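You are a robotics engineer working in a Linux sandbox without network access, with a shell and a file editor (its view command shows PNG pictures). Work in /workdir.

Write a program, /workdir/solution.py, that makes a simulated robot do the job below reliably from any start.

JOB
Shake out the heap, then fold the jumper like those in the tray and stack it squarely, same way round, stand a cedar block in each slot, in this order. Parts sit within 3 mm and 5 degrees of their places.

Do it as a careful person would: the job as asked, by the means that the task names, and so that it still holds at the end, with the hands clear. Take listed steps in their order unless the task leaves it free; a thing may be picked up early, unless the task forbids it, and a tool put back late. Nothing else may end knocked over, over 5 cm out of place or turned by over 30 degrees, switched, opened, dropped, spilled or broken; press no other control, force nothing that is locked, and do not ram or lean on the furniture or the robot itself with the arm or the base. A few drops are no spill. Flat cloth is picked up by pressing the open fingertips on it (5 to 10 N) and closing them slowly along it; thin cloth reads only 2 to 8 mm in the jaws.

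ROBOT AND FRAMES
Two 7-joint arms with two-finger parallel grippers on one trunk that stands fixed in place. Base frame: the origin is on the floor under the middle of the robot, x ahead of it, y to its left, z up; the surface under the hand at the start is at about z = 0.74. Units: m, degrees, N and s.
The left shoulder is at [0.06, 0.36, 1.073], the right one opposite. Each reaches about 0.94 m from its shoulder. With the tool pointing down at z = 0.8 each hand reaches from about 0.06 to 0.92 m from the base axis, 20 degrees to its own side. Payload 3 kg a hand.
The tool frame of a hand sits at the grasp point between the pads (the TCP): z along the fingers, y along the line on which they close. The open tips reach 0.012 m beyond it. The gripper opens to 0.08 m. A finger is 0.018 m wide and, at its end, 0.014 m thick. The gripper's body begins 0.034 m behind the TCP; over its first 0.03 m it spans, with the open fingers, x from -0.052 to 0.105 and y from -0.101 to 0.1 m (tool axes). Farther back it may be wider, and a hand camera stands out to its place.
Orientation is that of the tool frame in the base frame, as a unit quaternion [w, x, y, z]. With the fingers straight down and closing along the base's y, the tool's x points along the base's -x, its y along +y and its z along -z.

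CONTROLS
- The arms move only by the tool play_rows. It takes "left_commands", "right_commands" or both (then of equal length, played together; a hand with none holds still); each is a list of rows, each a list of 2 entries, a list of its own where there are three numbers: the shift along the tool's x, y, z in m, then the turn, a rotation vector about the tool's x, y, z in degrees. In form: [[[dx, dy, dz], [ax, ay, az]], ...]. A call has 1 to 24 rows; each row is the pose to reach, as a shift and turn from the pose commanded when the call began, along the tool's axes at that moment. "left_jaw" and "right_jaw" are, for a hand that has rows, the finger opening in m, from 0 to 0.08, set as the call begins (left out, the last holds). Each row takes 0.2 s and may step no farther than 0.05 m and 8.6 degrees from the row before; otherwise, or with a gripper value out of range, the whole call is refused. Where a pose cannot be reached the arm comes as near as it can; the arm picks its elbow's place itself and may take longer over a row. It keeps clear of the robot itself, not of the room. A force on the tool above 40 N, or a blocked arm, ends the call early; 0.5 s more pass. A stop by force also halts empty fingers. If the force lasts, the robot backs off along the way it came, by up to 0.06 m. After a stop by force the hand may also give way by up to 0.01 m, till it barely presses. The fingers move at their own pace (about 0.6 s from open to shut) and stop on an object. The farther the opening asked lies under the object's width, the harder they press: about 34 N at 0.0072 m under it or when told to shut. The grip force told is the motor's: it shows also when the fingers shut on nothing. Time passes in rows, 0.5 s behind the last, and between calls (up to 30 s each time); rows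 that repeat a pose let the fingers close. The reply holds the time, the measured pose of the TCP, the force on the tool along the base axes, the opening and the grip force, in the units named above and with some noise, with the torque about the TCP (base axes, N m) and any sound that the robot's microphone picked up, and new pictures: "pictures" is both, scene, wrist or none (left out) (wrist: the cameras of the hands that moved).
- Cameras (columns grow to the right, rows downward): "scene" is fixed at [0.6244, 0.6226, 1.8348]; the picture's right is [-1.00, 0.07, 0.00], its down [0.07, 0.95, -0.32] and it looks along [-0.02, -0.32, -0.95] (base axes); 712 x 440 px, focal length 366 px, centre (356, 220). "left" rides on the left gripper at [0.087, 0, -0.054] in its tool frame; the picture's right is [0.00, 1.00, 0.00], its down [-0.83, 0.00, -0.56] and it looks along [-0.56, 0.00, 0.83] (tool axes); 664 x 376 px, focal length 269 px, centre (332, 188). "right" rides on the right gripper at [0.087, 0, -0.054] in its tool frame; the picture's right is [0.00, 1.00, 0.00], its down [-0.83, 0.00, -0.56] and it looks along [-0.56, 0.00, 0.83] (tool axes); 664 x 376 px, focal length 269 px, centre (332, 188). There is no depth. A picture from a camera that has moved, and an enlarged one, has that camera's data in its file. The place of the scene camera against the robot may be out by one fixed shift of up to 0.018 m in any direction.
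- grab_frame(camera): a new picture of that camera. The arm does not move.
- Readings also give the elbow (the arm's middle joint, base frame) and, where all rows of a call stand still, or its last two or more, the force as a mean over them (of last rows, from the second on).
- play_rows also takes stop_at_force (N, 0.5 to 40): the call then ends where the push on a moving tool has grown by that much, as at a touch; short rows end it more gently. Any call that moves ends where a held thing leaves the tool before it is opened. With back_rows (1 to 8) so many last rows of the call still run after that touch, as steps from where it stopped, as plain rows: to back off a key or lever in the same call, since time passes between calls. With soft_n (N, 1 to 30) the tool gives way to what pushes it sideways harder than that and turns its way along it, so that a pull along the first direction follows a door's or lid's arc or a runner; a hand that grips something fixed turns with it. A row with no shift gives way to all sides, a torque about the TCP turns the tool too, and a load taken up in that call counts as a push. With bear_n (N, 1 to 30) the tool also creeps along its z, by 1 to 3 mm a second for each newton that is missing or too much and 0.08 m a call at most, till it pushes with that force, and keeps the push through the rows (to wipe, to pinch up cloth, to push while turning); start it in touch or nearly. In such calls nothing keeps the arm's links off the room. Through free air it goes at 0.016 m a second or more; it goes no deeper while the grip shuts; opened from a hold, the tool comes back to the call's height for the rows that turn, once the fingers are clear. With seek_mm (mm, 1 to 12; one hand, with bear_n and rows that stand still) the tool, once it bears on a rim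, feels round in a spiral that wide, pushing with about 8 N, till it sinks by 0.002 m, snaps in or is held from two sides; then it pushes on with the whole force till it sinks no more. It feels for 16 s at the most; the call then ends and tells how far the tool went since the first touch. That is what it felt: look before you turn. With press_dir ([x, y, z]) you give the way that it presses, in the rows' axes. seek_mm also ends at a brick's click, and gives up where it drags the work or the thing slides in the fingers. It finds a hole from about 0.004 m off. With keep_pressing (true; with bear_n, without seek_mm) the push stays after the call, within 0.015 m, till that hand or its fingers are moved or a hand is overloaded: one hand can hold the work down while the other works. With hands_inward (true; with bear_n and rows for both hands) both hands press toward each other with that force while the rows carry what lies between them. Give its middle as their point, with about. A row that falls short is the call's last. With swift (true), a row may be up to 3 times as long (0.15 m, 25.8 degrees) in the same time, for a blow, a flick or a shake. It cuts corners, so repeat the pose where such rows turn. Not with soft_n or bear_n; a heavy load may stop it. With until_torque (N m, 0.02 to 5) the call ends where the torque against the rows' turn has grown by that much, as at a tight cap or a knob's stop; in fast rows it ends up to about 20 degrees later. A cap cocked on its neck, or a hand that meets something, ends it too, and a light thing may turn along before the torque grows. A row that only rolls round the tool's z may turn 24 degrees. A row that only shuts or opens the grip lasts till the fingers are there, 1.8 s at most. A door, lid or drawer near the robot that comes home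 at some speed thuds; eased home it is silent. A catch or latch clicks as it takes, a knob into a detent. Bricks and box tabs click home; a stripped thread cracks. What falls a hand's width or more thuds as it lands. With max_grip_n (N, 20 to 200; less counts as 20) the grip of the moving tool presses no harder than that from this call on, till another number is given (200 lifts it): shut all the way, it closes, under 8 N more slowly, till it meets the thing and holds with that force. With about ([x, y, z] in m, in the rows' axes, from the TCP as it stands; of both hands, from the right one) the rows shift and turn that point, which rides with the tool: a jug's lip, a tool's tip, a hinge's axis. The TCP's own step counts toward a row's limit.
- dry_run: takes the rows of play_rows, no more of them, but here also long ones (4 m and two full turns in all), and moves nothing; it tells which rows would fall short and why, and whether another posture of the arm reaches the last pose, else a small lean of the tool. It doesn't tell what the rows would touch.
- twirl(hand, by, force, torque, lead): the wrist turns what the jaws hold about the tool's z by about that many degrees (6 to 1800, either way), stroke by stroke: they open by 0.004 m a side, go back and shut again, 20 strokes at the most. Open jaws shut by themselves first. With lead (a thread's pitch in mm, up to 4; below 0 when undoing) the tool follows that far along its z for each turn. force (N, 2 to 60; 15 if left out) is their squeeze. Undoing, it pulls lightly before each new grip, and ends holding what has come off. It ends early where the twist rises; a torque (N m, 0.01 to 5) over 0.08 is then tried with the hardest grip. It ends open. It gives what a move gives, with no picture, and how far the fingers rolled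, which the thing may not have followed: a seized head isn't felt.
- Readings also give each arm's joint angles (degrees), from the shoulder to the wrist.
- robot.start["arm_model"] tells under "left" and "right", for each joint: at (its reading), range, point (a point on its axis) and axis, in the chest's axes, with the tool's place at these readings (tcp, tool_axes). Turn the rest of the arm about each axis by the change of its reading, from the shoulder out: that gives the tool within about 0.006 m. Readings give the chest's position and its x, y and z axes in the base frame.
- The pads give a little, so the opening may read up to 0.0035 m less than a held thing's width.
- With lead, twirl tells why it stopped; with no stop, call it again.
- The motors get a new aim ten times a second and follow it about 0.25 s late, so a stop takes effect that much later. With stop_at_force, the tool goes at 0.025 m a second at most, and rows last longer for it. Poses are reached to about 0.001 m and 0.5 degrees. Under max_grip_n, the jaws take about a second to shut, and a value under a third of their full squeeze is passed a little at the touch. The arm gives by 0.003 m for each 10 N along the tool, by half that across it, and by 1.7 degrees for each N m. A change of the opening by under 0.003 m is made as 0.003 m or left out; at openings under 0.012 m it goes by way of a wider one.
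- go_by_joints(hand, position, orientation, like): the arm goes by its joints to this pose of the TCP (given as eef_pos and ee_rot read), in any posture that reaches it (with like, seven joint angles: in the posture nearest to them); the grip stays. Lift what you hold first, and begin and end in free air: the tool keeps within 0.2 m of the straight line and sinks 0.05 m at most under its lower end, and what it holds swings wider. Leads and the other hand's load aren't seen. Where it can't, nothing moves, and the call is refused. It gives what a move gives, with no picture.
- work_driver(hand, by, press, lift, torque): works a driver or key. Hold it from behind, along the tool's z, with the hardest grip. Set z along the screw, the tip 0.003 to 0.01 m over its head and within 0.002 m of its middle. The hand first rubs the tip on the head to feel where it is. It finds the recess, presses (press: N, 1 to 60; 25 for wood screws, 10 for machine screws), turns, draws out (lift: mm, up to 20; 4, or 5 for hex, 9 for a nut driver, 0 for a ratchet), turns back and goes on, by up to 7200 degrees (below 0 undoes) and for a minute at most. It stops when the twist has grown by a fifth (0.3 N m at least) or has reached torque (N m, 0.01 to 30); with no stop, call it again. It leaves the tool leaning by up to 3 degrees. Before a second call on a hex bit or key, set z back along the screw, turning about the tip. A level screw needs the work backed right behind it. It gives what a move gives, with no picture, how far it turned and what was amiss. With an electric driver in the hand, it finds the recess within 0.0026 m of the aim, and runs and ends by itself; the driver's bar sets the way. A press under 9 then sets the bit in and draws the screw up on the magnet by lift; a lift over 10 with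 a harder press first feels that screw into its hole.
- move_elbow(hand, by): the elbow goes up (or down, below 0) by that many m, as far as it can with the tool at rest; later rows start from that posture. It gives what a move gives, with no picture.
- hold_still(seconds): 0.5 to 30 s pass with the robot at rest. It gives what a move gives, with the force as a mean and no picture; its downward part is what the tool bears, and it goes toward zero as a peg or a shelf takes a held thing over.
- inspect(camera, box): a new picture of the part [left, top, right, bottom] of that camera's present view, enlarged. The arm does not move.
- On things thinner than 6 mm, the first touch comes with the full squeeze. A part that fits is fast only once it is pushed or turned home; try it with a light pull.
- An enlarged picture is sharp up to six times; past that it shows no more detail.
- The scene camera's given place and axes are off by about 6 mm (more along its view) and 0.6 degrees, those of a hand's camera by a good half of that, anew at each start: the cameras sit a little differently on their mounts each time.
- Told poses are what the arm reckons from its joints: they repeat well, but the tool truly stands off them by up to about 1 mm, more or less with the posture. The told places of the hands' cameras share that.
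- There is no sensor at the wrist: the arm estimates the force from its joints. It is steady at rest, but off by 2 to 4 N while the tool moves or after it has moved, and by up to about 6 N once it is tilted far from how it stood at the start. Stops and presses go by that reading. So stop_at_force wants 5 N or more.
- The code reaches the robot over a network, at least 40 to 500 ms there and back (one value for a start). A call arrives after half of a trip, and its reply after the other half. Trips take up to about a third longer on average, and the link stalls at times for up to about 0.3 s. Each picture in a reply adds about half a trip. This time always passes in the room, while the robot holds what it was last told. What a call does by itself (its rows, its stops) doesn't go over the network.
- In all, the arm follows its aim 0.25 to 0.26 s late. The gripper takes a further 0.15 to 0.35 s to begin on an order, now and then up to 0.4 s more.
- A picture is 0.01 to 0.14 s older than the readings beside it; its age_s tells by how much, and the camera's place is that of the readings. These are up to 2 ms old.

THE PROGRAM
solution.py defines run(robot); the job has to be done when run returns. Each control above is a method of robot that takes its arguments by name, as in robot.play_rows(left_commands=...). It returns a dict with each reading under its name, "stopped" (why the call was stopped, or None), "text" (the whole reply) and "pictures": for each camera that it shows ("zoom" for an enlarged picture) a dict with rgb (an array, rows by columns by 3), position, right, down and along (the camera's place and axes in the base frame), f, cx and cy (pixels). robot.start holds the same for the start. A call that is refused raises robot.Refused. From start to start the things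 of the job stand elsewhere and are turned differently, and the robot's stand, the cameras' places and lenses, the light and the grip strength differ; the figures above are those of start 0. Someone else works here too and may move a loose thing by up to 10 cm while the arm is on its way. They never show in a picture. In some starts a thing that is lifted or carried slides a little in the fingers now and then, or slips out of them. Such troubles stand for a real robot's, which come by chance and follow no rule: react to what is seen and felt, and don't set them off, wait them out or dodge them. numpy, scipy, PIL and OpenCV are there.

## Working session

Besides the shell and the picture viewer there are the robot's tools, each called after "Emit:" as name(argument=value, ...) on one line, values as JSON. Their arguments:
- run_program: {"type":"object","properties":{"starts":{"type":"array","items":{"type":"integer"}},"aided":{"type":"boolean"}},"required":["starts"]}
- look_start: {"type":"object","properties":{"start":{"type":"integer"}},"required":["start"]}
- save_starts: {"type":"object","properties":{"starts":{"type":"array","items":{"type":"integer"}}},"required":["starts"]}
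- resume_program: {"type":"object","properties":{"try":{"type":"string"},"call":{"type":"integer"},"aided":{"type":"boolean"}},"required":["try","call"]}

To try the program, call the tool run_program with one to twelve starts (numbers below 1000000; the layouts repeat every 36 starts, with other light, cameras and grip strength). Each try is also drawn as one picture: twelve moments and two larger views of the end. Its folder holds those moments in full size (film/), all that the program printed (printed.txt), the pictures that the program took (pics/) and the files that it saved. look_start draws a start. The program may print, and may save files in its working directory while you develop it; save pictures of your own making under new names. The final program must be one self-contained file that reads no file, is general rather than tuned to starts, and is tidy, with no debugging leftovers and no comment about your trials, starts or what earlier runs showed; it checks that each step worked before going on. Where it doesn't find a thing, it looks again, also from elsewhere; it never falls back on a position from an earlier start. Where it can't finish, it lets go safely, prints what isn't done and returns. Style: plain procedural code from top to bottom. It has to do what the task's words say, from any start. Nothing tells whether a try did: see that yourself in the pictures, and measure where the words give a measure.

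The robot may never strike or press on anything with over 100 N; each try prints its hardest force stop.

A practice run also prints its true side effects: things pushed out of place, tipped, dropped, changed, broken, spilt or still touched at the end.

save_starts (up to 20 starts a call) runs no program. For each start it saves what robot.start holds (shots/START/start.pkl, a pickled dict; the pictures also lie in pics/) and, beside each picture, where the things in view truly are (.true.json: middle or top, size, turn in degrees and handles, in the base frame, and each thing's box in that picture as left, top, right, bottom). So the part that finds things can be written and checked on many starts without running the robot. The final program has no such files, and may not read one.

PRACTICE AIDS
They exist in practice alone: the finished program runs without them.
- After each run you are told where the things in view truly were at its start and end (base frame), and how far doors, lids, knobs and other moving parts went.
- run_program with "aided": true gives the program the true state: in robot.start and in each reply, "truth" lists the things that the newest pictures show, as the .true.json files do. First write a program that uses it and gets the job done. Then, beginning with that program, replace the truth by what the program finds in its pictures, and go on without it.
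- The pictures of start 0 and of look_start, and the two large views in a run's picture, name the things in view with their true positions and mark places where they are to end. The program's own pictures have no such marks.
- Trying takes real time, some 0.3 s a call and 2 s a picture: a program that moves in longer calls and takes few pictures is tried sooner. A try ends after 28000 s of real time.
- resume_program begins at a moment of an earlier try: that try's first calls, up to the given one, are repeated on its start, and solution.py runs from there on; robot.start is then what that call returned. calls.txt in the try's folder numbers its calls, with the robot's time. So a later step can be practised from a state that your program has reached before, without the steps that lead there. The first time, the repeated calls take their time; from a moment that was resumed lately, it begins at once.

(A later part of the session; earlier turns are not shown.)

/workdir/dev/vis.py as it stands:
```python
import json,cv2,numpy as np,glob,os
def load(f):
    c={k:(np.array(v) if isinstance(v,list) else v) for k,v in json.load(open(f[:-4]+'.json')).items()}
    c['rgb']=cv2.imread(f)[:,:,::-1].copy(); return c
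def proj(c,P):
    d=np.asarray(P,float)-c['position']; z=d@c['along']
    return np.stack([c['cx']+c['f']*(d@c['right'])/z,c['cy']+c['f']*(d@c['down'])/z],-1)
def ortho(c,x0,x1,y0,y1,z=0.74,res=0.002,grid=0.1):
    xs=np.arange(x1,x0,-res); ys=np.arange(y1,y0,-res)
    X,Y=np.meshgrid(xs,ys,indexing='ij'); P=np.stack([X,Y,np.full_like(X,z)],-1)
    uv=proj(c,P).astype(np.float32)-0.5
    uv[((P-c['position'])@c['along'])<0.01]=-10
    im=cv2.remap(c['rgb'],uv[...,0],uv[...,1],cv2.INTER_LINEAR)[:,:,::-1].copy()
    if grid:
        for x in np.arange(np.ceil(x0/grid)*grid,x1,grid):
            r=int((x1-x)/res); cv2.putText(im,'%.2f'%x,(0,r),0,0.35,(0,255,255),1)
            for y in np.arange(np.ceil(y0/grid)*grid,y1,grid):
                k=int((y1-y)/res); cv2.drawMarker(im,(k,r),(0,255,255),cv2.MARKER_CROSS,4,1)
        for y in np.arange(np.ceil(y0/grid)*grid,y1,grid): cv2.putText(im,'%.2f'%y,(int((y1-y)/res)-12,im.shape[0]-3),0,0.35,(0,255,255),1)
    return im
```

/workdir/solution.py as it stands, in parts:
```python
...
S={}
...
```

View /workdir/view/a.png

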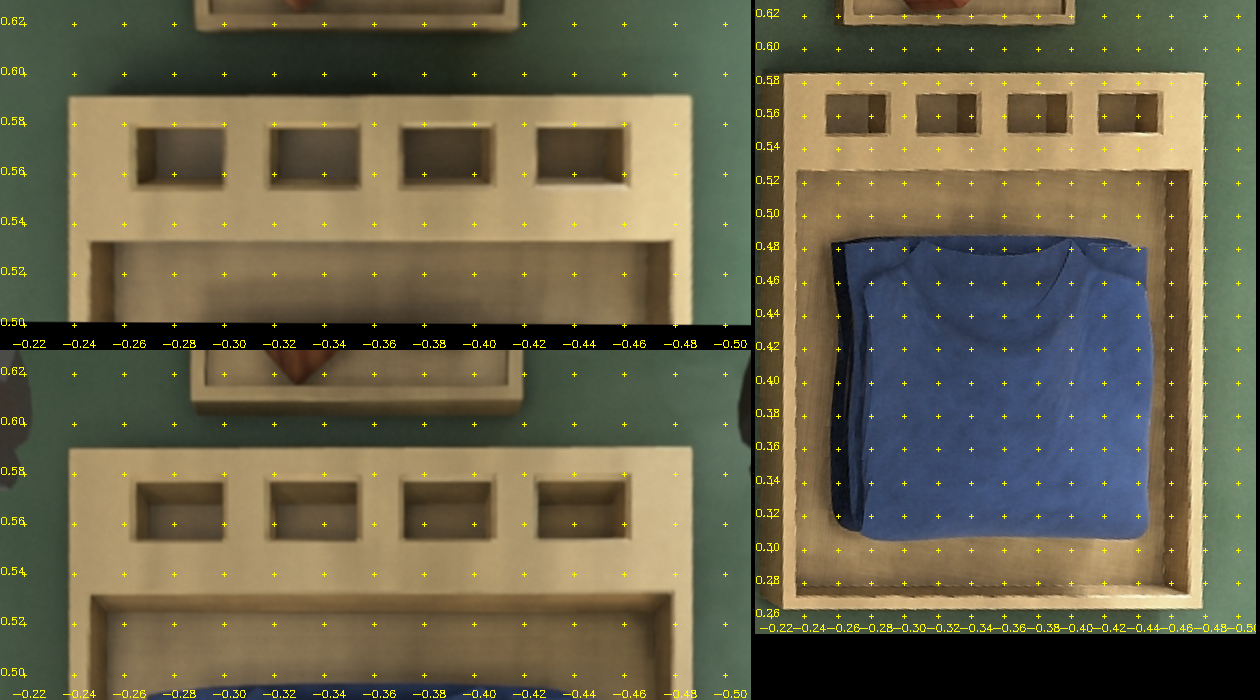

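```bash
cd /workdir; mkdir -p src; cat > src/core.py <<'E'
import cv2
import numpy as np
from scipy import ndimage
from scipy.optimize import least_squares, minimize
from scipy.spatial.transform import Rotation

HANDS = ("left", "right")
SIDE = {"left": 1.0, "right": -1.0}
SHOULDER = {"left": np.array([0.06, 0.36, 1.073]), "right": np.array([0.06, -0.36, 1.073])}
ARM_SPAN = 0.695                        # shoulder to wrist, a little short of straight
TABLE = 0.74
TIP = 0.012                             # fingertips beyond the TCP
CAMERA_ON_HAND = np.array([0.087, 0.0, -0.054])
FINGERS_DOWN = np.diag([-1.0, 1.0, -1.0])

STATE = {}                              # the robot, its last reply and what has been measured


class Trouble(Exception):
    """A step did not work."""


# ---------------------------------------------------------------- poses
# A pose is [x, y, z, yaw, lean x, lean y]. Yaw is the way the hand's camera faces; the jaws
# close across it. The lean points where the fingers point, its length is the tilt in degrees.

def unit(v):
    v = np.asarray(v, float)
    return v / max(np.linalg.norm(v), 1e-9)


def heading(degrees):
    return np.array([np.cos(np.radians(degrees)), np.sin(np.radians(degrees))])


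def bearing(v):
    return float(np.degrees(np.arctan2(v[1], v[0])))


def across(v):
    return np.array([-v[1], v[0]])


def wrap(angle, period=360.0):
    return (angle + period / 2) % period - period / 2


def make_pose(xy, z, yaw=0.0, lean=(0.0, 0.0)):
    return np.array([xy[0], xy[1], z, yaw, lean[0], lean[1]], float)


def shifted(pose, dx=0.0, dy=0.0, dz=0.0):
    return pose + np.array([dx, dy, dz, 0.0, 0.0, 0.0])


def at_height(pose, z):
    return shifted(pose, dz=z - pose[2])


def rotation(pose):
    lean = Rotation.from_rotvec([pose[5], -pose[4], 0.0], degrees=True)
    return (lean * Rotation.from_euler("z", pose[3], degrees=True)).as_matrix() @ FINGERS_DOWN


def reading(hand, name):
    return np.array(STATE["reply"][hand + "_" + name], float)


def tool_axes(hand):
    w, x, y, z = reading(hand, "ee_rot")
    return Rotation.from_quat([x, y, z, w]).as_matrix()


def pose_of(hand):
    axes = tool_axes(hand)
    lean = unit(axes[:2, 2]) * np.degrees(np.arccos(np.clip(-axes[2, 2], -1, 1)))
    upright = Rotation.from_rotvec([-lean[1], lean[0], 0.0], degrees=True).as_matrix() @ axes
    last = STATE["yaw"][hand]
    position = reading(hand, "eef_pos")
    return make_pose(position, position[2], last + wrap(bearing(-upright[:2, 0]) - last), lean)


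def stretch(hand, pose):
    """How far the wrist is from the shoulder with the tool at this pose."""
    fingers = rotation(pose)[:, 2]
    flange = pose[:3] - 0.207 * fingers - SHOULDER[hand]
    along = flange @ fingers
    return float(np.hypot(along, np.linalg.norm(flange - along * fingers) - 0.088))


def within_reach(hand, pose, way=None):
    """The pose, leaned outward (or along a given way) as far as the arm needs to get there."""
    outward = unit(pose[:2] - SHOULDER[hand][:2])
    way = outward if way is None else unit(way) * np.sign(way @ outward + 1e-9)
    for tilt in range(0, 80, 2):
        leaned = pose + np.r_[0, 0, 0, 0, way * tilt]
        if stretch(hand, leaned) <= ARM_SPAN:
            return leaned
    raise Trouble("the %s hand cannot reach %s" % (hand, np.round(pose[:3], 2)))


def wrist_room(hand, xy, yaw):
    """Degrees left before the wrist's last joint meets its stop."""
    middle = bearing(np.asarray(xy[:2]) - SHOULDER[hand][:2]) - 45.0 * SIDE[hand]
    return 164.0 - abs(yaw - middle)


def jaw_yaw(hand, xy, closing, near=None):
    """A yaw at which the jaws close along this line, as near as may be to a preferred yaw."""
    near = STATE["yaw"][hand] if near is None else near
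    options = [wrap(bearing(closing) - 90.0, 180.0) + 180.0 * k for k in (-1, 0, 1)]
    return min((y for y in options if wrist_room(hand, xy, y) > 25), key=lambda y: abs(y - near))


# ---------------------------------------------------------------- moving

def take(reply):
    STATE["reply"] = reply
    return reply


def play(paths, jaw=None, **options):
    """Plays lists of poses, one a row; a pose of None keeps the hand where it is told to be."""
    count = max(len(path) for path in paths.values())
    for first in range(0, count, 24):
        call = dict(options)
        if first + 24 < count:
            call.pop("pictures", None)
        for hand, path in paths.items():
            part = (list(path) + [path[-1]] * count)[first:min(first + 24, count)]
            origin, axes = reading(hand, "eef_pos"), tool_axes(hand)
            call[hand + "_commands"] = [
                [[0.0] * 3, [0.0] * 3] if pose is None else
                [(axes.T @ (pose[:3] - origin)).tolist(),
                 Rotation.from_matrix(axes.T @ rotation(pose)).as_rotvec(degrees=True).tolist()]
                for pose in part]
            if part[-1] is not None:
                STATE["yaw"][hand] = part[-1][3]
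            if jaw and hand in jaw and first == 0:
                call[hand + "_jaw"] = float(jaw[hand])
        reply = take(STATE["robot"].play_rows(**call))
        if reply["stopped"]:
            break
    return reply


def rows_between(a, b, step, turn):
    angle = np.degrees(Rotation.from_matrix(rotation(a).T @ rotation(b)).magnitude())
    angle = max(angle, np.linalg.norm(b[3:] - a[3:]))
    return max(np.linalg.norm(b[:3] - a[:3]) / step, angle / turn, 1e-6)


def move(goals, step=0.045, turn=7.5, hold=0, jaw=None, **options):
    """Takes each hand through its list of poses, at an even pace and in step with the other."""
    goals = {h: list(np.atleast_2d(g)) for h, g in goals.items()}
    legs = max(len(g) for g in goals.values())
    ways = {h: np.array([pose_of(h)] + g + [g[-1]] * (legs - len(g))) for h, g in goals.items()}
    paths = {h: [] for h in goals}
    for k in range(legs):
        rows = int(np.ceil(max(rows_between(w[k], w[k + 1], step, turn) for w in ways.values())))
        for hand, way in ways.items():
            paths[hand] += [way[k] + (way[k + 1] - way[k]) * (i + 1) / rows for i in range(rows)]
    return play({h: p + [p[-1]] * hold for h, p in paths.items()}, jaw, **options)


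def set_jaws(jaw, rows=1, **options):
    return play({hand: [None] * rows for hand in jaw}, jaw, **options)


def rest_pose(hand):
    return make_pose((0.33, 0.56 * SIDE[hand]), 1.1)


# ---------------------------------------------------------------- looking

def project(picture, points):
    d = np.asarray(points, float) - picture["position"]
    depth = np.maximum(d @ picture["along"], 1e-3)
    return np.stack([picture["cx"] + picture["f"] * (d @ picture["right"]) / depth,
                     picture["cy"] + picture["f"] * (d @ picture["down"]) / depth], -1)


def sample(picture, image, points):
    """What an image of this picture's size holds at these points in the room; 0 outside it."""
    uv = (project(picture, points) - 0.5).astype(np.float32)
    return cv2.remap(image, uv[..., 0], uv[..., 1], cv2.INTER_LINEAR)


def grid(centre, half, z, cell):
    xs = centre[0] + np.arange(-half[0], half[0], cell)
    ys = centre[1] + np.arange(-half[1], half[1], cell)
    x, y = np.meshgrid(xs, ys, indexing="ij")
    return np.stack([x, y, np.full_like(x, z)], -1)


def blueness(rgb):
    r, g, b = np.moveaxis(np.log(cv2.GaussianBlur(rgb.astype(np.float32), (0, 0), 0.8) + 3.0), -1, 0)
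    return np.minimum(b - g, 0.5 * (b - r))


def view_pose(hand, xy, height, yaw=0.0):
    """A pose from which the hand's camera sees this place from above, clear of the fingers."""
    for pitch in range(-24, 30, 2):
        pose = make_pose((0, 0), 0, yaw, heading(yaw) * pitch)
        back = heading(yaw) * height * np.tan(np.radians(pitch + 24))
        pose[:3] = np.r_[np.asarray(xy[:2]) - back, TABLE + height] - rotation(pose) @ CAMERA_ON_HAND
        if stretch(hand, pose) <= ARM_SPAN:
            return pose
    raise Trouble("the %s hand cannot look at %s" % (hand, np.round(xy, 2)))
E
cat > dev/exp_common.py <<'E'
import time, json
STARTS=__STARTS__
LOG=[]
def log(*a):
    s=' '.join(str(np.round(x,4).tolist()) if isinstance(x,np.ndarray) else str(x) for x in a)
    with open('log.txt','a') as f: f.write('%6.1f %s\n'%(STATE['reply']['t'],s))
def which(robot):
    p=np.array(robot.start['left_eef_pos']+robot.start['right_eef_pos'])
    return min(STARTS,key=lambda s:np.abs(np.array(STARTS[s])-p).sum())
def thing(name,r=None): return [t for t in (r or STATE['reply']).get('truth',[]) if t['name']==name]
def jum():
    j=thing('blue jumper')
    if j: STATE['j']=j[0]; log('truth',j[0]['own_corners'],j[0]['neck'],j[0]['lies_open'],j[0]['top_z'])
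    return STATE['j']
def rep(tag):
    r=STATE['reply']; log(tag,r['stopped'],*[f"{h[0]}:{r[h+'_eef_pos']} F{r[h+'_ft_force']} w{r[h+'_width']}" for h in HANDS])
def snap(tag,pic):
    k=STATE['snap']=STATE.get('snap',0)+1
    import pickle; pickle.dump({'tag':tag,'pic':pic,'truth':STATE['reply'].get('truth'),'t':STATE['reply']['t']},open('snap%02d_%s.pkl'%(k,tag),'wb'))
E
cat > dev/build.py <<'E'
import sys,pickle
ST={}
for s in range(36):
    d=pickle.load(open(f'/workdir/shots/{s}/start.pkl','rb')); ST[s]=d['left_eef_pos']+d['right_eef_pos']
t=''.join(open(f).read()+'\n\n' for f in sys.argv[1:]).replace('__STARTS__',repr(ST))
open('/workdir/solution.py','w').write(t.rstrip()+'\n'); compile(t,'s','exec')
E
cat > dev/exp3.py <<'E'
TOUCH=TABLE+TIP
def other(h): return 'right' if h=='left' else 'left'
def pinch(goals,width=0.03,force=7,top=0.0,slide=None):
    move({h:[at_height(p,max(pose_of(h)[2],TOUCH+0.08)) if False else at_height(p,TOUCH+0.07+top),at_height(p,TOUCH+0.03+top),at_height(p,TOUCH+0.008+top)] for h,p in goals.items()},jaw={h:width for h in goals})
    play({h:[None]*4 for h in goals},bear_n=force); rep('bear')
    if slide is None: play({h:[None]*3 for h in goals},jaw={h:0.0 for h in goals},bear_n=force,pictures='wrist')
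    else: play({h:[shifted(pose_of(h),*(slide[h]*k)) for k in (0.33,0.67,1,1)] for h in goals},jaw={h:0.0 for h in goals},bear_n=force,pictures='wrist')
    rep('shut')
    for h in goals: snap('shut',STATE['reply']['pictures'][h])
def arc(a,b,rise,n=8):
    out=[]
    for k in range(1,n+1):
        t=np.pi*k/n; s=0.5*(k/n)+0.5*(1-np.cos(t))/2
        out.append(shifted(a+(b-a)*s,dz=rise*np.sin(t)))
    return out
def release(hands,width=0.03):
    for h in hands: snap('laid',STATE['reply']['pictures'][h])
    set_jaws({h:width for h in hands}); rep('open')
def view(hand,xy,H,tag,**kw):
    g={hand:[shifted(pose_of(hand),dz=0.04),view_pose(hand,xy,H)]}
    o=other(hand)
    if np.linalg.norm(pose_of(o)[:3]-rest_pose(o)[:3])>0.05: g[o]=[shifted(pose_of(o),dz=0.1),rest_pose(o)]
    if pose_of(hand)[2]<0.85: move({h:shifted(pose_of(h),dz=0.04) for h in g},step=0.02)
    r=move(g,jaw={hand:0.08},hold=1,pictures='wrist'); rep('view '+tag); jum(); snap(tag,r['pictures'][hand]); return r['pictures'][hand]
def points(pic,xy,ymin):
    G=grid(xy,(0.35,0.48),0.743,0.002); m=(sample(pic,blueness(pic['rgb']),G)>0.07)&(G[...,1]>ymin)
    m=ndimage.binary_opening(m,iterations=2)
    l,n=ndimage.label(m); k=np.argmax(np.bincount(l.ravel())[1:])+1
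    return G[l==k][:,:2]
def tip(P,near):
    Q=P[np.linalg.norm(P-near,axis=1)<0.11]
    d=unit(Q[np.linalg.norm(Q-near,axis=1)<0.055].mean(0)-Q.mean(0))
    Q=Q[np.linalg.norm(Q-near,axis=1)<0.07]
    s=Q@d; c=Q[s>s.max()-0.03].mean(0)
    return c,d
def to_A(first,x0,yc,ymin):
    j=jum(); c=np.array(j['centre'][:2]); h=np.array(j['own_corners'][first][:2])
    d=unit(h-c); p=h-d*(0.008 if first else 0.012)
    g=make_pose(p,TOUCH,jaw_yaw('left',p,across(d),0))
    g=within_reach('left',g,heading(g[3]))
    pinch({'left':g},0.05,top=0.004)
    y=g[3]
    move({'left':[at_height(g,0.9),within_reach('left',make_pose(p-[0.12,0.05],1.2,y*0.5)),within_reach('left',make_pose((0.5,yc-0.2),1.5))],'right':rest_pose('right')},hold=3); rep('up')
    move({'left':[within_reach('left',make_pose((0.5,yc-0.2),1.42)),within_reach('left',make_pose((0.5,yc+0.05),1.3)),make_pose((0.5,yc+0.33),1.08)]},step=0.04); rep('draped')
    r=move({'right':view_pose('right',(0.5,yc-0.2),0.35)},pictures='wrist',hold=1); j=jum(); snap('drape',r['pictures']['right'])
    P=points(r['pictures']['right'],(0.5,yc-0.2),ymin)
    c,d=tip(P,np.array(j['own_corners'][1-first][:2])); log('cuff',c,d)
    pinch({'right':make_pose(c,TOUCH,jaw_yaw('right',c,across(d),0))},0.06)
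    def both(x,z,w,lean=0): return {h:within_reach(h,make_pose((x,yc+SIDE[h]*w),z,0,(lean,0))) for h in HANDS}
    def seq(*L): return {h:[l[h] for l in L] for h in HANDS}
    move(seq(both(0.55,1.15,0.28),both(0.55,1.2,0.335))); rep('spread')
    b=both(0.55,1.2,0.335)
    play({h:[shifted(b[h],dz=z) for z in (0.05,0.05,-0.05,-0.05,0.05,0.05,-0.05,-0.05,0,0,0)] for h in HANDS},swift=True,pictures='scene'); rep('shaken'); jum()
    xa=x0+0.07
    move(seq(both(xa+0.2,1.09,0.335),both(xa+0.19,1.03,0.335),both(xa-0.11,0.80,0.325),both(xa-0.13,0.765,0.32)),step=0.035,pictures='wrist'); rep('laid')
    release(HANDS,0.04)
    return view('left',(xa+0.05,yc),0.55,'A')
def hem_A(pic,xy,ymin):
    P=points(pic,xy,ymin); P=P[P[:,0]>P[:,0].max()-0.08]
    return {h:P[np.argmax(P[:,0]+SIDE[h]*P[:,1])] for h in HANDS}
def frame():
    j=STATE['j']; s=np.array(j['own_corners'])[2:,:2]; n=np.array(j['neck'][:2])
    V=unit(s[0]-s[1]); V*=np.sign(V[1]); U=across(V); m=s.mean(0)
    U*=np.sign((m-np.array(j['centre'][:2]))@U)
    return lambda u,v:m+U*(u+0.038)+V*v,U,V
def carry(hand,a,b,closing,rise,zend=0.008,width=0.03,slide=False,top=0.0,tilt=0.0):
    g=make_pose(a,TOUCH,jaw_yaw(hand,a,closing,0)); g=within_reach(hand,g,heading(g[3]))
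    pinch({hand:g},width,top=top,slide={hand:unit(b-a)*width/2} if slide else None)
    e=g.copy(); e[:3]=np.r_[b,TOUCH+zend]; e[4:]+=unit(b-a)*tilt
    move({hand:arc(pose_of(hand),e,rise)},hold=1,pictures='wrist'); rep('carried')
    release([hand],0.025)
def cloth(s,v):
    tr=np.array(thing('woollens tray')[0]['centre']) if thing('woollens tray') else np.array(thing('folded jumper')[0]['centre'])+[0.026,0,0]
    x0=round((tr[0]-0.032)/0.05)*0.05+0.032; yc=tr[1]+0.52; ymin=tr[1]+0.12
    pic=to_A(v['first'],x0,yc,ymin); xa=x0+0.07
    H=hem_A(pic,(xa,yc),ymin); log('hem',H['left'],H['right'])
    V=unit(H['left']-H['right']); U=-across(V)
    g={}
    for h in HANDS:
        p=H[h]-V*SIDE[h]*0.018-U*0.008; q=make_pose(p,TOUCH,jaw_yaw(h,p,U,-90*SIDE[h])); g[h]=within_reach(h,q,heading(q[3]))
    pinch(g,0.03,top=0.003)
    if v['F']=='open':
        move({h:arc(pose_of(h),at_height(shifted(g[h],*(-U*0.405)),TOUCH+0.006),0.14,12) for h in HANDS},hold=1,pictures='wrist')
    else:
        def both(x,z): return {h:within_reach(h,make_pose((x,yc+SIDE[h]*0.113),z,-90*SIDE[h])) for h in HANDS}
        def seq(*L): return {h:[l[h] for l in L] for h in HANDS}
        move(seq(both(0.55,1.0),both(0.45,1.3))); rep('hemup')
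        b=both(0.45,1.3)
        play({h:[shifted(b[h],dz=z) for z in (-0.08,-0.08,0,0,-0.08,-0.08,0,0,0)] for h in HANDS},swift=True,pictures='scene'); rep('shaken'); jum()
        if v['F']=='away': move(seq(both(xa-0.2,1.25),both(xa-0.14,1.1),both(xa+0.16,0.8),both(xa+0.22,TOUCH+0.008)),step=0.035,pictures='wrist')
        else: move(seq(both(xa+0.14,1.25),both(xa+0.12,1.1),both(xa-0.16,0.8),both(xa-0.22,TOUCH+0.008)),step=0.035,pictures='wrist')
    release(HANDS)
    pic=view('left',(xa,yc),0.55,'F'); pt,U,V=frame()
    r=move({'left':view_pose('left',pt(-0.05,0),0.25)},hold=1,pictures='wrist'); snap('collar',r['pictures']['left'])
    P=points(pic,(xa,yc),ymin)
    cuffs=sorted(np.array(STATE['j']['own_corners'])[:2,:2],key=lambda c:-c[1])
    if v['F']!='open':
        g={}
        for h,c in zip(HANDS,cuffs):
            c,d=tip(P,c); q=make_pose(c,TOUCH,jaw_yaw(h,c,across(d),0)); g[h]=within_reach(h,q,heading(q[3]))
        pinch(g,0.05)
        move({h:[at_height(g[h],0.8),within_reach(h,make_pose(pt(-0.02,SIDE[h]*0.33),0.88,g[h][3])),within_reach(h,make_pose(pt(-0.23,SIDE[h]*0.36),TOUCH+0.01,g[h][3]))] for h in HANDS},step=0.03,pictures='wrist')
        release(HANDS); pic=view('left',(xa,yc),0.55,'F2'); pt,U,V=frame(); P=points(pic,(xa,yc),ymin)
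        cuffs=sorted(np.array(STATE['j']['own_corners'])[:2,:2],key=lambda c:-c[1])
    mid=pt(-0.175,0); sl=v.get('slide',False); tilt=v.get('tilt',0)
    def flap(sg,u):
        e=0.128+min(1,(u+0.345)/0.21)*0.022
        carry('left',pt(u,sg*(e-0.004)),pt(u,sg*(0.176-e+0.012)),V,0.035,0.010 if u<-0.2 else 0.014,slide=sl,tilt=tilt)
        view('left',mid,0.42,'flap')
    def cuff_now(sg):
        c=[np.array(k[:2]) for k in STATE['j']['own_corners'][:2]]
        return c[idx[sg]]
    own=np.array(STATE['j']['own_corners'])[:2,:2]; idx={1:int(np.argmax(own[:,1])),-1:int(np.argmin(own[:,1]))}
    for sg,h in ((1,'left'),(-1,'right')):
        c,d=tip(P,cuffs[0 if sg>0 else 1])
        if h=='right' and v['S'] in ('first','pull'): move({'left':rest_pose('left')})
        if v['S']=='first':
            b=pt(-0.265,-sg*0.025); carry(h,c,b,b-c,0.13,0.012); view('left',mid,0.45,'sleeve')
        elif v['S']=='pull':
            b=pt(-0.24,-sg*0.16); g=make_pose(c,TOUCH,jaw_yaw(h,c,V,0)); pinch({h:g},0.03)
            e=make_pose(b,TOUCH+0.04,g[3]); e2=make_pose(pt(-0.28,sg*0.04),TOUCH+0.014,g[3])
            move({h:arc(pose_of(h),e,0.16,14)+arc(e,e2,0.04,6)},pictures='wrist'); release([h]); view('left',mid,0.45,'sleeve')
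            flap(sg,-0.32)
        elif v['S']=='classic':
            for u in v['flaps']: flap(sg,u)
            pic=STATE['reply']['pictures']['left']; c,d=tip(points(pic,mid,ymin),cuff_now(sg)); b=pt(-0.31,sg*0.03)
            if h=='right': move({'left':rest_pose('left')})
            carry(h,c,b,V,0.08,0.016); view('left',mid,0.45,'sleeve')
    if v['S']=='first':
        for sg in (1,-1):
            for u in v['flaps']: flap(sg,u)
    ue,ut,dr=(-0.34,-0.012,U) if v['half']!='collar' else (-0.03,-0.315,-U)
    hs=HANDS if v['half']!='one' else ('left',)
    g={h:make_pose(pt(ue,SIDE[h]*0.068*(len(hs)-1)),TOUCH,jaw_yaw(h,mid,U,-90*SIDE[h]),-V*SIDE[h]*20*(len(hs)-1)) for h in hs}
    if len(hs)==2: move({h:at_height(shifted(g[h],*(V*SIDE[h]*0.06)),0.95) for h in hs})
    pinch(g,0.04,top=0.008)
    move({h:arc(pose_of(h),at_height(shifted(g[h],*(U*(ut-ue))),TOUCH+0.022),0.12,12) for h in hs},hold=1,pictures='wrist'); rep('half')
    release(hs); cen=pt(-0.085,0) if v['half']!='collar' else pt(-0.26,0)
    pic=view('left',cen,0.35,'pack'); Q=points(pic,cen,ymin)
    o={'open':dr,'crease':-dr,'side':-V}[v['T']]
    cen=Q.mean(0); band=Q[abs((Q-cen)@across(o))<0.02]; edge=cen+o*((band-cen)@o).max()*0.975
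    move({'left':rest_pose('left')})
    p=edge-o*0.012; g=make_pose(p,TOUCH,jaw_yaw('right',p,o,45),-o*v.get('scoop',0))
    pinch({'right':g},0.06,top=0.016,force=9)
    pile=np.array([x0-0.026,tr[1]+0.002]); zt=0.799
    move({'right':arc(pose_of('right'),make_pose(p-o*0.15,1.05,g[3]),0.0,10)},pictures='scene'); rep('lifted'); jum()
    r=move({'left':make_pose(p-o*0.15+[0.0,0.33],0.97,-90,(0,-40))},pictures='wrist'); snap('hang',r['pictures']['left'])
    move({'left':rest_pose('left'),'right':[make_pose(pile-o*0.09,1.05,g[3])]},hold=3)
    move({'right':[make_pose(pile-o*0.08,zt+0.185,g[3]),make_pose(pile-o*0.04,zt+0.13,g[3]),make_pose(pile+o*0.05,zt+0.045,g[3]),make_pose(pile+o*0.08,zt+0.022,g[3])]},step=0.02,pictures='wrist'); rep('put')
    release(['right'],0.05); view('right',pile,0.35,'end')
def blocks(s):
    B=thing('cedar block'); tr=np.array(thing('woollens tray')[0]['centre']); c=tr[:2]+[0.1355,0]
    for yaw,H,dx in ((0,0.45,0),(0,0.22,0),(90,0.22,0),(170,0.22,0),(-70,0.22,0),(0,0.22,0.12),(170,0.22,0.12),(90,0.22,0.12),(0,0.16,0.12)):
        r=move({'right':view_pose('right',c+[dx,0],H,yaw),'left':rest_pose('left')},hold=1,pictures='wrist'); rep('cal'); snap('cal',r['pictures']['right'])
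    for k,b in enumerate(sorted([b for b in B if b['tilt']<10],key=lambda b:-abs(wrap(b['yaw'],180)))):
        p=np.array(b['centre'][:2]); cl=heading(b['yaw']); yaw=jaw_yaw('right',p,cl,90); z=b['foot_top_z'][1]-0.004
        g=make_pose(p,z,yaw)
        r=move({'right':[at_height(g,0.9),at_height(g,z+0.04)]},jaw={'right':0.046},hold=1,pictures='wrist'); snap('pre',r['pictures']['right'])
        move({'right':g},step=0.015,hold=1); rep('down'); set_jaws({'right':0.0},max_grip_n=30); rep('grip')
        r=move({'right':at_height(g,0.87)},pictures='wrist',hold=1); snap('held',r['pictures']['right'])
        t=c+[0,(k-1.5)*0.0535]+[0.0015*(k==1),0.0015*(k==2)]; ty=180 if yaw>90 else 0; zb=z-b['foot_top_z'][0]
        g=make_pose(t,0.77+zb+0.006,ty)
        r=move({'right':[at_height(g,0.87),g]},hold=1,pictures='wrist'); snap('over',r['pictures']['right']); rep('over')
        move({'right':at_height(g,0.745+zb)},step=0.008,stop_at_force=7); rep('in'); log(STATE['reply']['text'][:300])
        if pose_of('right')[2]>0.765+zb:
            play({'right':[None]*3},bear_n=8,seek_mm=4); rep('seek'); log(STATE['reply']['text'])
        play({'right':[None]*5},bear_n=8); rep('seat')
        set_jaws({'right':0.044}); r=move({'right':at_height(g,0.9)},step=0.03,pictures='wrist',hold=1); snap('placed',r['pictures']['right']); log(thing('cedar block'))
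VAR={
 8:dict(first=1,F='open',S='first',flaps=(-0.08,-0.32),half='hem',T='open'),
 2:dict(first=1,F='open',S='first',flaps=(-0.32,-0.08),half='collar',T='crease',slide=True),
 6:dict(first=1,F='open',S='first',flaps=(-0.16,-0.32),half='hem',T='side',tilt=-25,scoop=10),
 14:dict(first=1,F='open',S='classic',flaps=(-0.08,-0.32),half='one',T='crease',scoop=10),
 3:dict(first=1,F='open',S='pull',half='collar',T='open',scoop=10,slide=True),
 10:dict(first=0,F='open',S='first',flaps=(-0.10,-0.30),half='hem',T='crease',slide=True,tilt=25,scoop=10),
 20:dict(first=0,F='open',S='pull',half='hem',T='side'),
 31:dict(first=0,F='open',S='classic',flaps=(-0.32,-0.08),half='collar',T='side',slide=True,scoop=10),
 27:dict(first=1,F='away',S='first',flaps=(-0.08,-0.32),half='collar',T='open',slide=True),
 35:dict(first=0,F='toward',S='pull',half='hem',T='crease'),
}
def run(robot):
    STATE.update(robot=robot,reply=robot.start,yaw={'left':0.0,'right':0.0}); s=which(robot); t0=time.time()
    try:
        cloth(s,VAR[s]) if s in VAR else blocks(s)
    except Exception:
        import traceback; print(traceback.format_exc()[-500:])
    print(s,'real',int(time.time()-t0))
E
python3 dev/build.py src/core.py dev/exp_common.py dev/exp3.py
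cat > dev/fake.py <<'E'
# kinematic stand-in that only checks row limits and call formats
import numpy as np,pickle,json,copy
from scipy.spatial.transform import Rotation as R
class Fake:
    class Refused(Exception): pass
    def __init__(s,n,pic=None,truth=None):
        s.start=pickle.load(open(f'/workdir/shots/{n}/start.pkl','rb')); T={}
        for c in ['scene','left','right']:
            for t in json.load(open(f'/workdir/shots/{n}/pics/000_{c}.true.json'))['things']: T[(t['name'],tuple(t['centre']))]=t
        s.start['truth']=list(T.values()); s.r=copy.deepcopy(s.start); s.pic=pic; s.truth=truth; s.calls=0
    def play_rows(s,**k):
        s.calls+=1; r=copy.deepcopy(s.r); L=set()
        for h in ('left','right'):
            rows=k.get(h+'_commands')
            if rows is None: assert h+'_jaw' not in k; continue
            L.add(len(rows)); assert 1<=len(rows)<=24; json.dumps(rows)
            p=np.zeros(3); q=R.identity(); f=3 if k.get('swift') else 1
            for a,b in rows:
                assert np.linalg.norm(np.array(a)-p)<=0.05*f,('step',np.linalg.norm(np.array(a)-p)); Q=R.from_rotvec(b,degrees=True)
                assert np.degrees((q.inv()*Q).magnitude())<=8.6*f,'turn'; p=np.array(a); q=Q
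            w,x,y,z=r[h+'_ee_rot']; R0=R.from_quat([x,y,z,w]); r[h+'_eef_pos']=(np.array(r[h+'_eef_pos'])+R0.apply(p)).tolist()
            x,y,z,w=(R0*q).as_quat(); r[h+'_ee_rot']=[w,x,y,z]
            if h+'_jaw' in k: r[h+'_width']=max(k[h+'_jaw'],0.003)
        assert len(L)==1; r['t']+=0.2*L.pop()+0.9
        if s.pic is not None: r['pictures']={c:s.pic for c in ('scene','left','right')}
        if s.truth is not None: r['truth']=s.truth
        s.r=r; return r
E
mkdir -p tmp; cd tmp; python3 - <<'E'
import sys; sys.path[:0]=['..','../dev']
import solution as S, fake, vis
pic=vis.load('../runs/005_start8/pics/021_zoom.png')
tr=[dict(name='blue jumper',own_corners=[[0.326,-0.258,0.745],[0.339,0.399,0.746],[0.547,0.25,0.747],[0.562,-0.074,0.741]],neck=[0.599,0.09,0.742],lies_open=.7,top_z=.77,centre=[0.493,0.082,0.745])]
for s in list(S.VAR)+[9,4]:
    f=fake.Fake(s,pic,tr); S.run(f); print(f.calls,f.r['t'])
E
```

```text
8 real 0
85 211.89999999999995
2 real 0
85 212.49999999999991
6 real 0
85 208.89999999999992
14 real 0
84 207.60000000000002
3 real 0
71 186.9
10 real 0
85 216.49999999999991
"/workdir/tmp/../solution.py", line 307, in cloth
    pic=to_A(v['first'],x0,yc,ymin); xa=x0+0.07
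  File "/workdir/tmp/../solution.py", line 280, in to_A
    pinch({'right':make_pose(c,TOUCH,jaw_yaw('right',c,across(d),0))},0.06)
                                     ~~~~~~~^^^^^^^^^^^^^^^^^^^^^^^
  File "/workdir/tmp/../solution.py", line 112, in jaw_yaw
    return min((y for y in options if wrist_room(hand, xy, y) > 25), key=lambda y: abs(y - near))
ValueError: min() iterable argument is empty

20 real 0
7 21.300000000000004
31 real 0
85 212.29999999999993
27 real 0
95 242.49999999999986
35 real 0
82 221.0
9 real 0
38 91.00000000000003
4 real 0
47 100.70000000000002/workdir/tmp/../solution.py:264: RuntimeWarning: Mean of empty slice.
  d=unit(Q[np.linalg.norm(Q-near,axis=1)<0.055].mean(0)-Q.mean(0))
numpy/_core/_methods.py:136: RuntimeWarning: invalid value encountered in divide
  ret = um.true_divide(
/workdir/tmp/../solution.py:266: RuntimeWarning: Mean of empty slice.
  s=Q@d; c=Q[s>s.max()-0.03].mean(0)
```

```bash
cd /workdir
cat > dev/snaps.py <<'E'
import sys,pickle,glob,os; sys.path.insert(0,'/workdir/dev')
from vis import *; from mont import mont
def snaps(d,tags=None):
    L=[pickle.load(open(f,'rb')) for f in sorted(glob.glob(d+'/**/snap*.pkl',recursive=True))]
    return [s for s in L if tags is None or s['tag'] in tags]
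def bright(im,t=110):
    m=im[...,0].astype(int)-im[...,1]>8
    v=np.percentile(im[...,0][m],70) if m.sum()>200 else 150
    return np.clip(im*(t*1.5/v),0,255).astype(np.uint8)
def top(s,hx,hy,res=0.0016,c=None,z=0.745,grid=0.05):
    if c is None:
        j=[t for t in s['truth'] if t['name']=='blue jumper']; c=j[0]['centre']
    return bright(ortho(s['pic'],c[0]-hx,c[0]+hx,c[1]-hy,c[1]+hy,z,res,grid))
E
```

```text
(no output)
```

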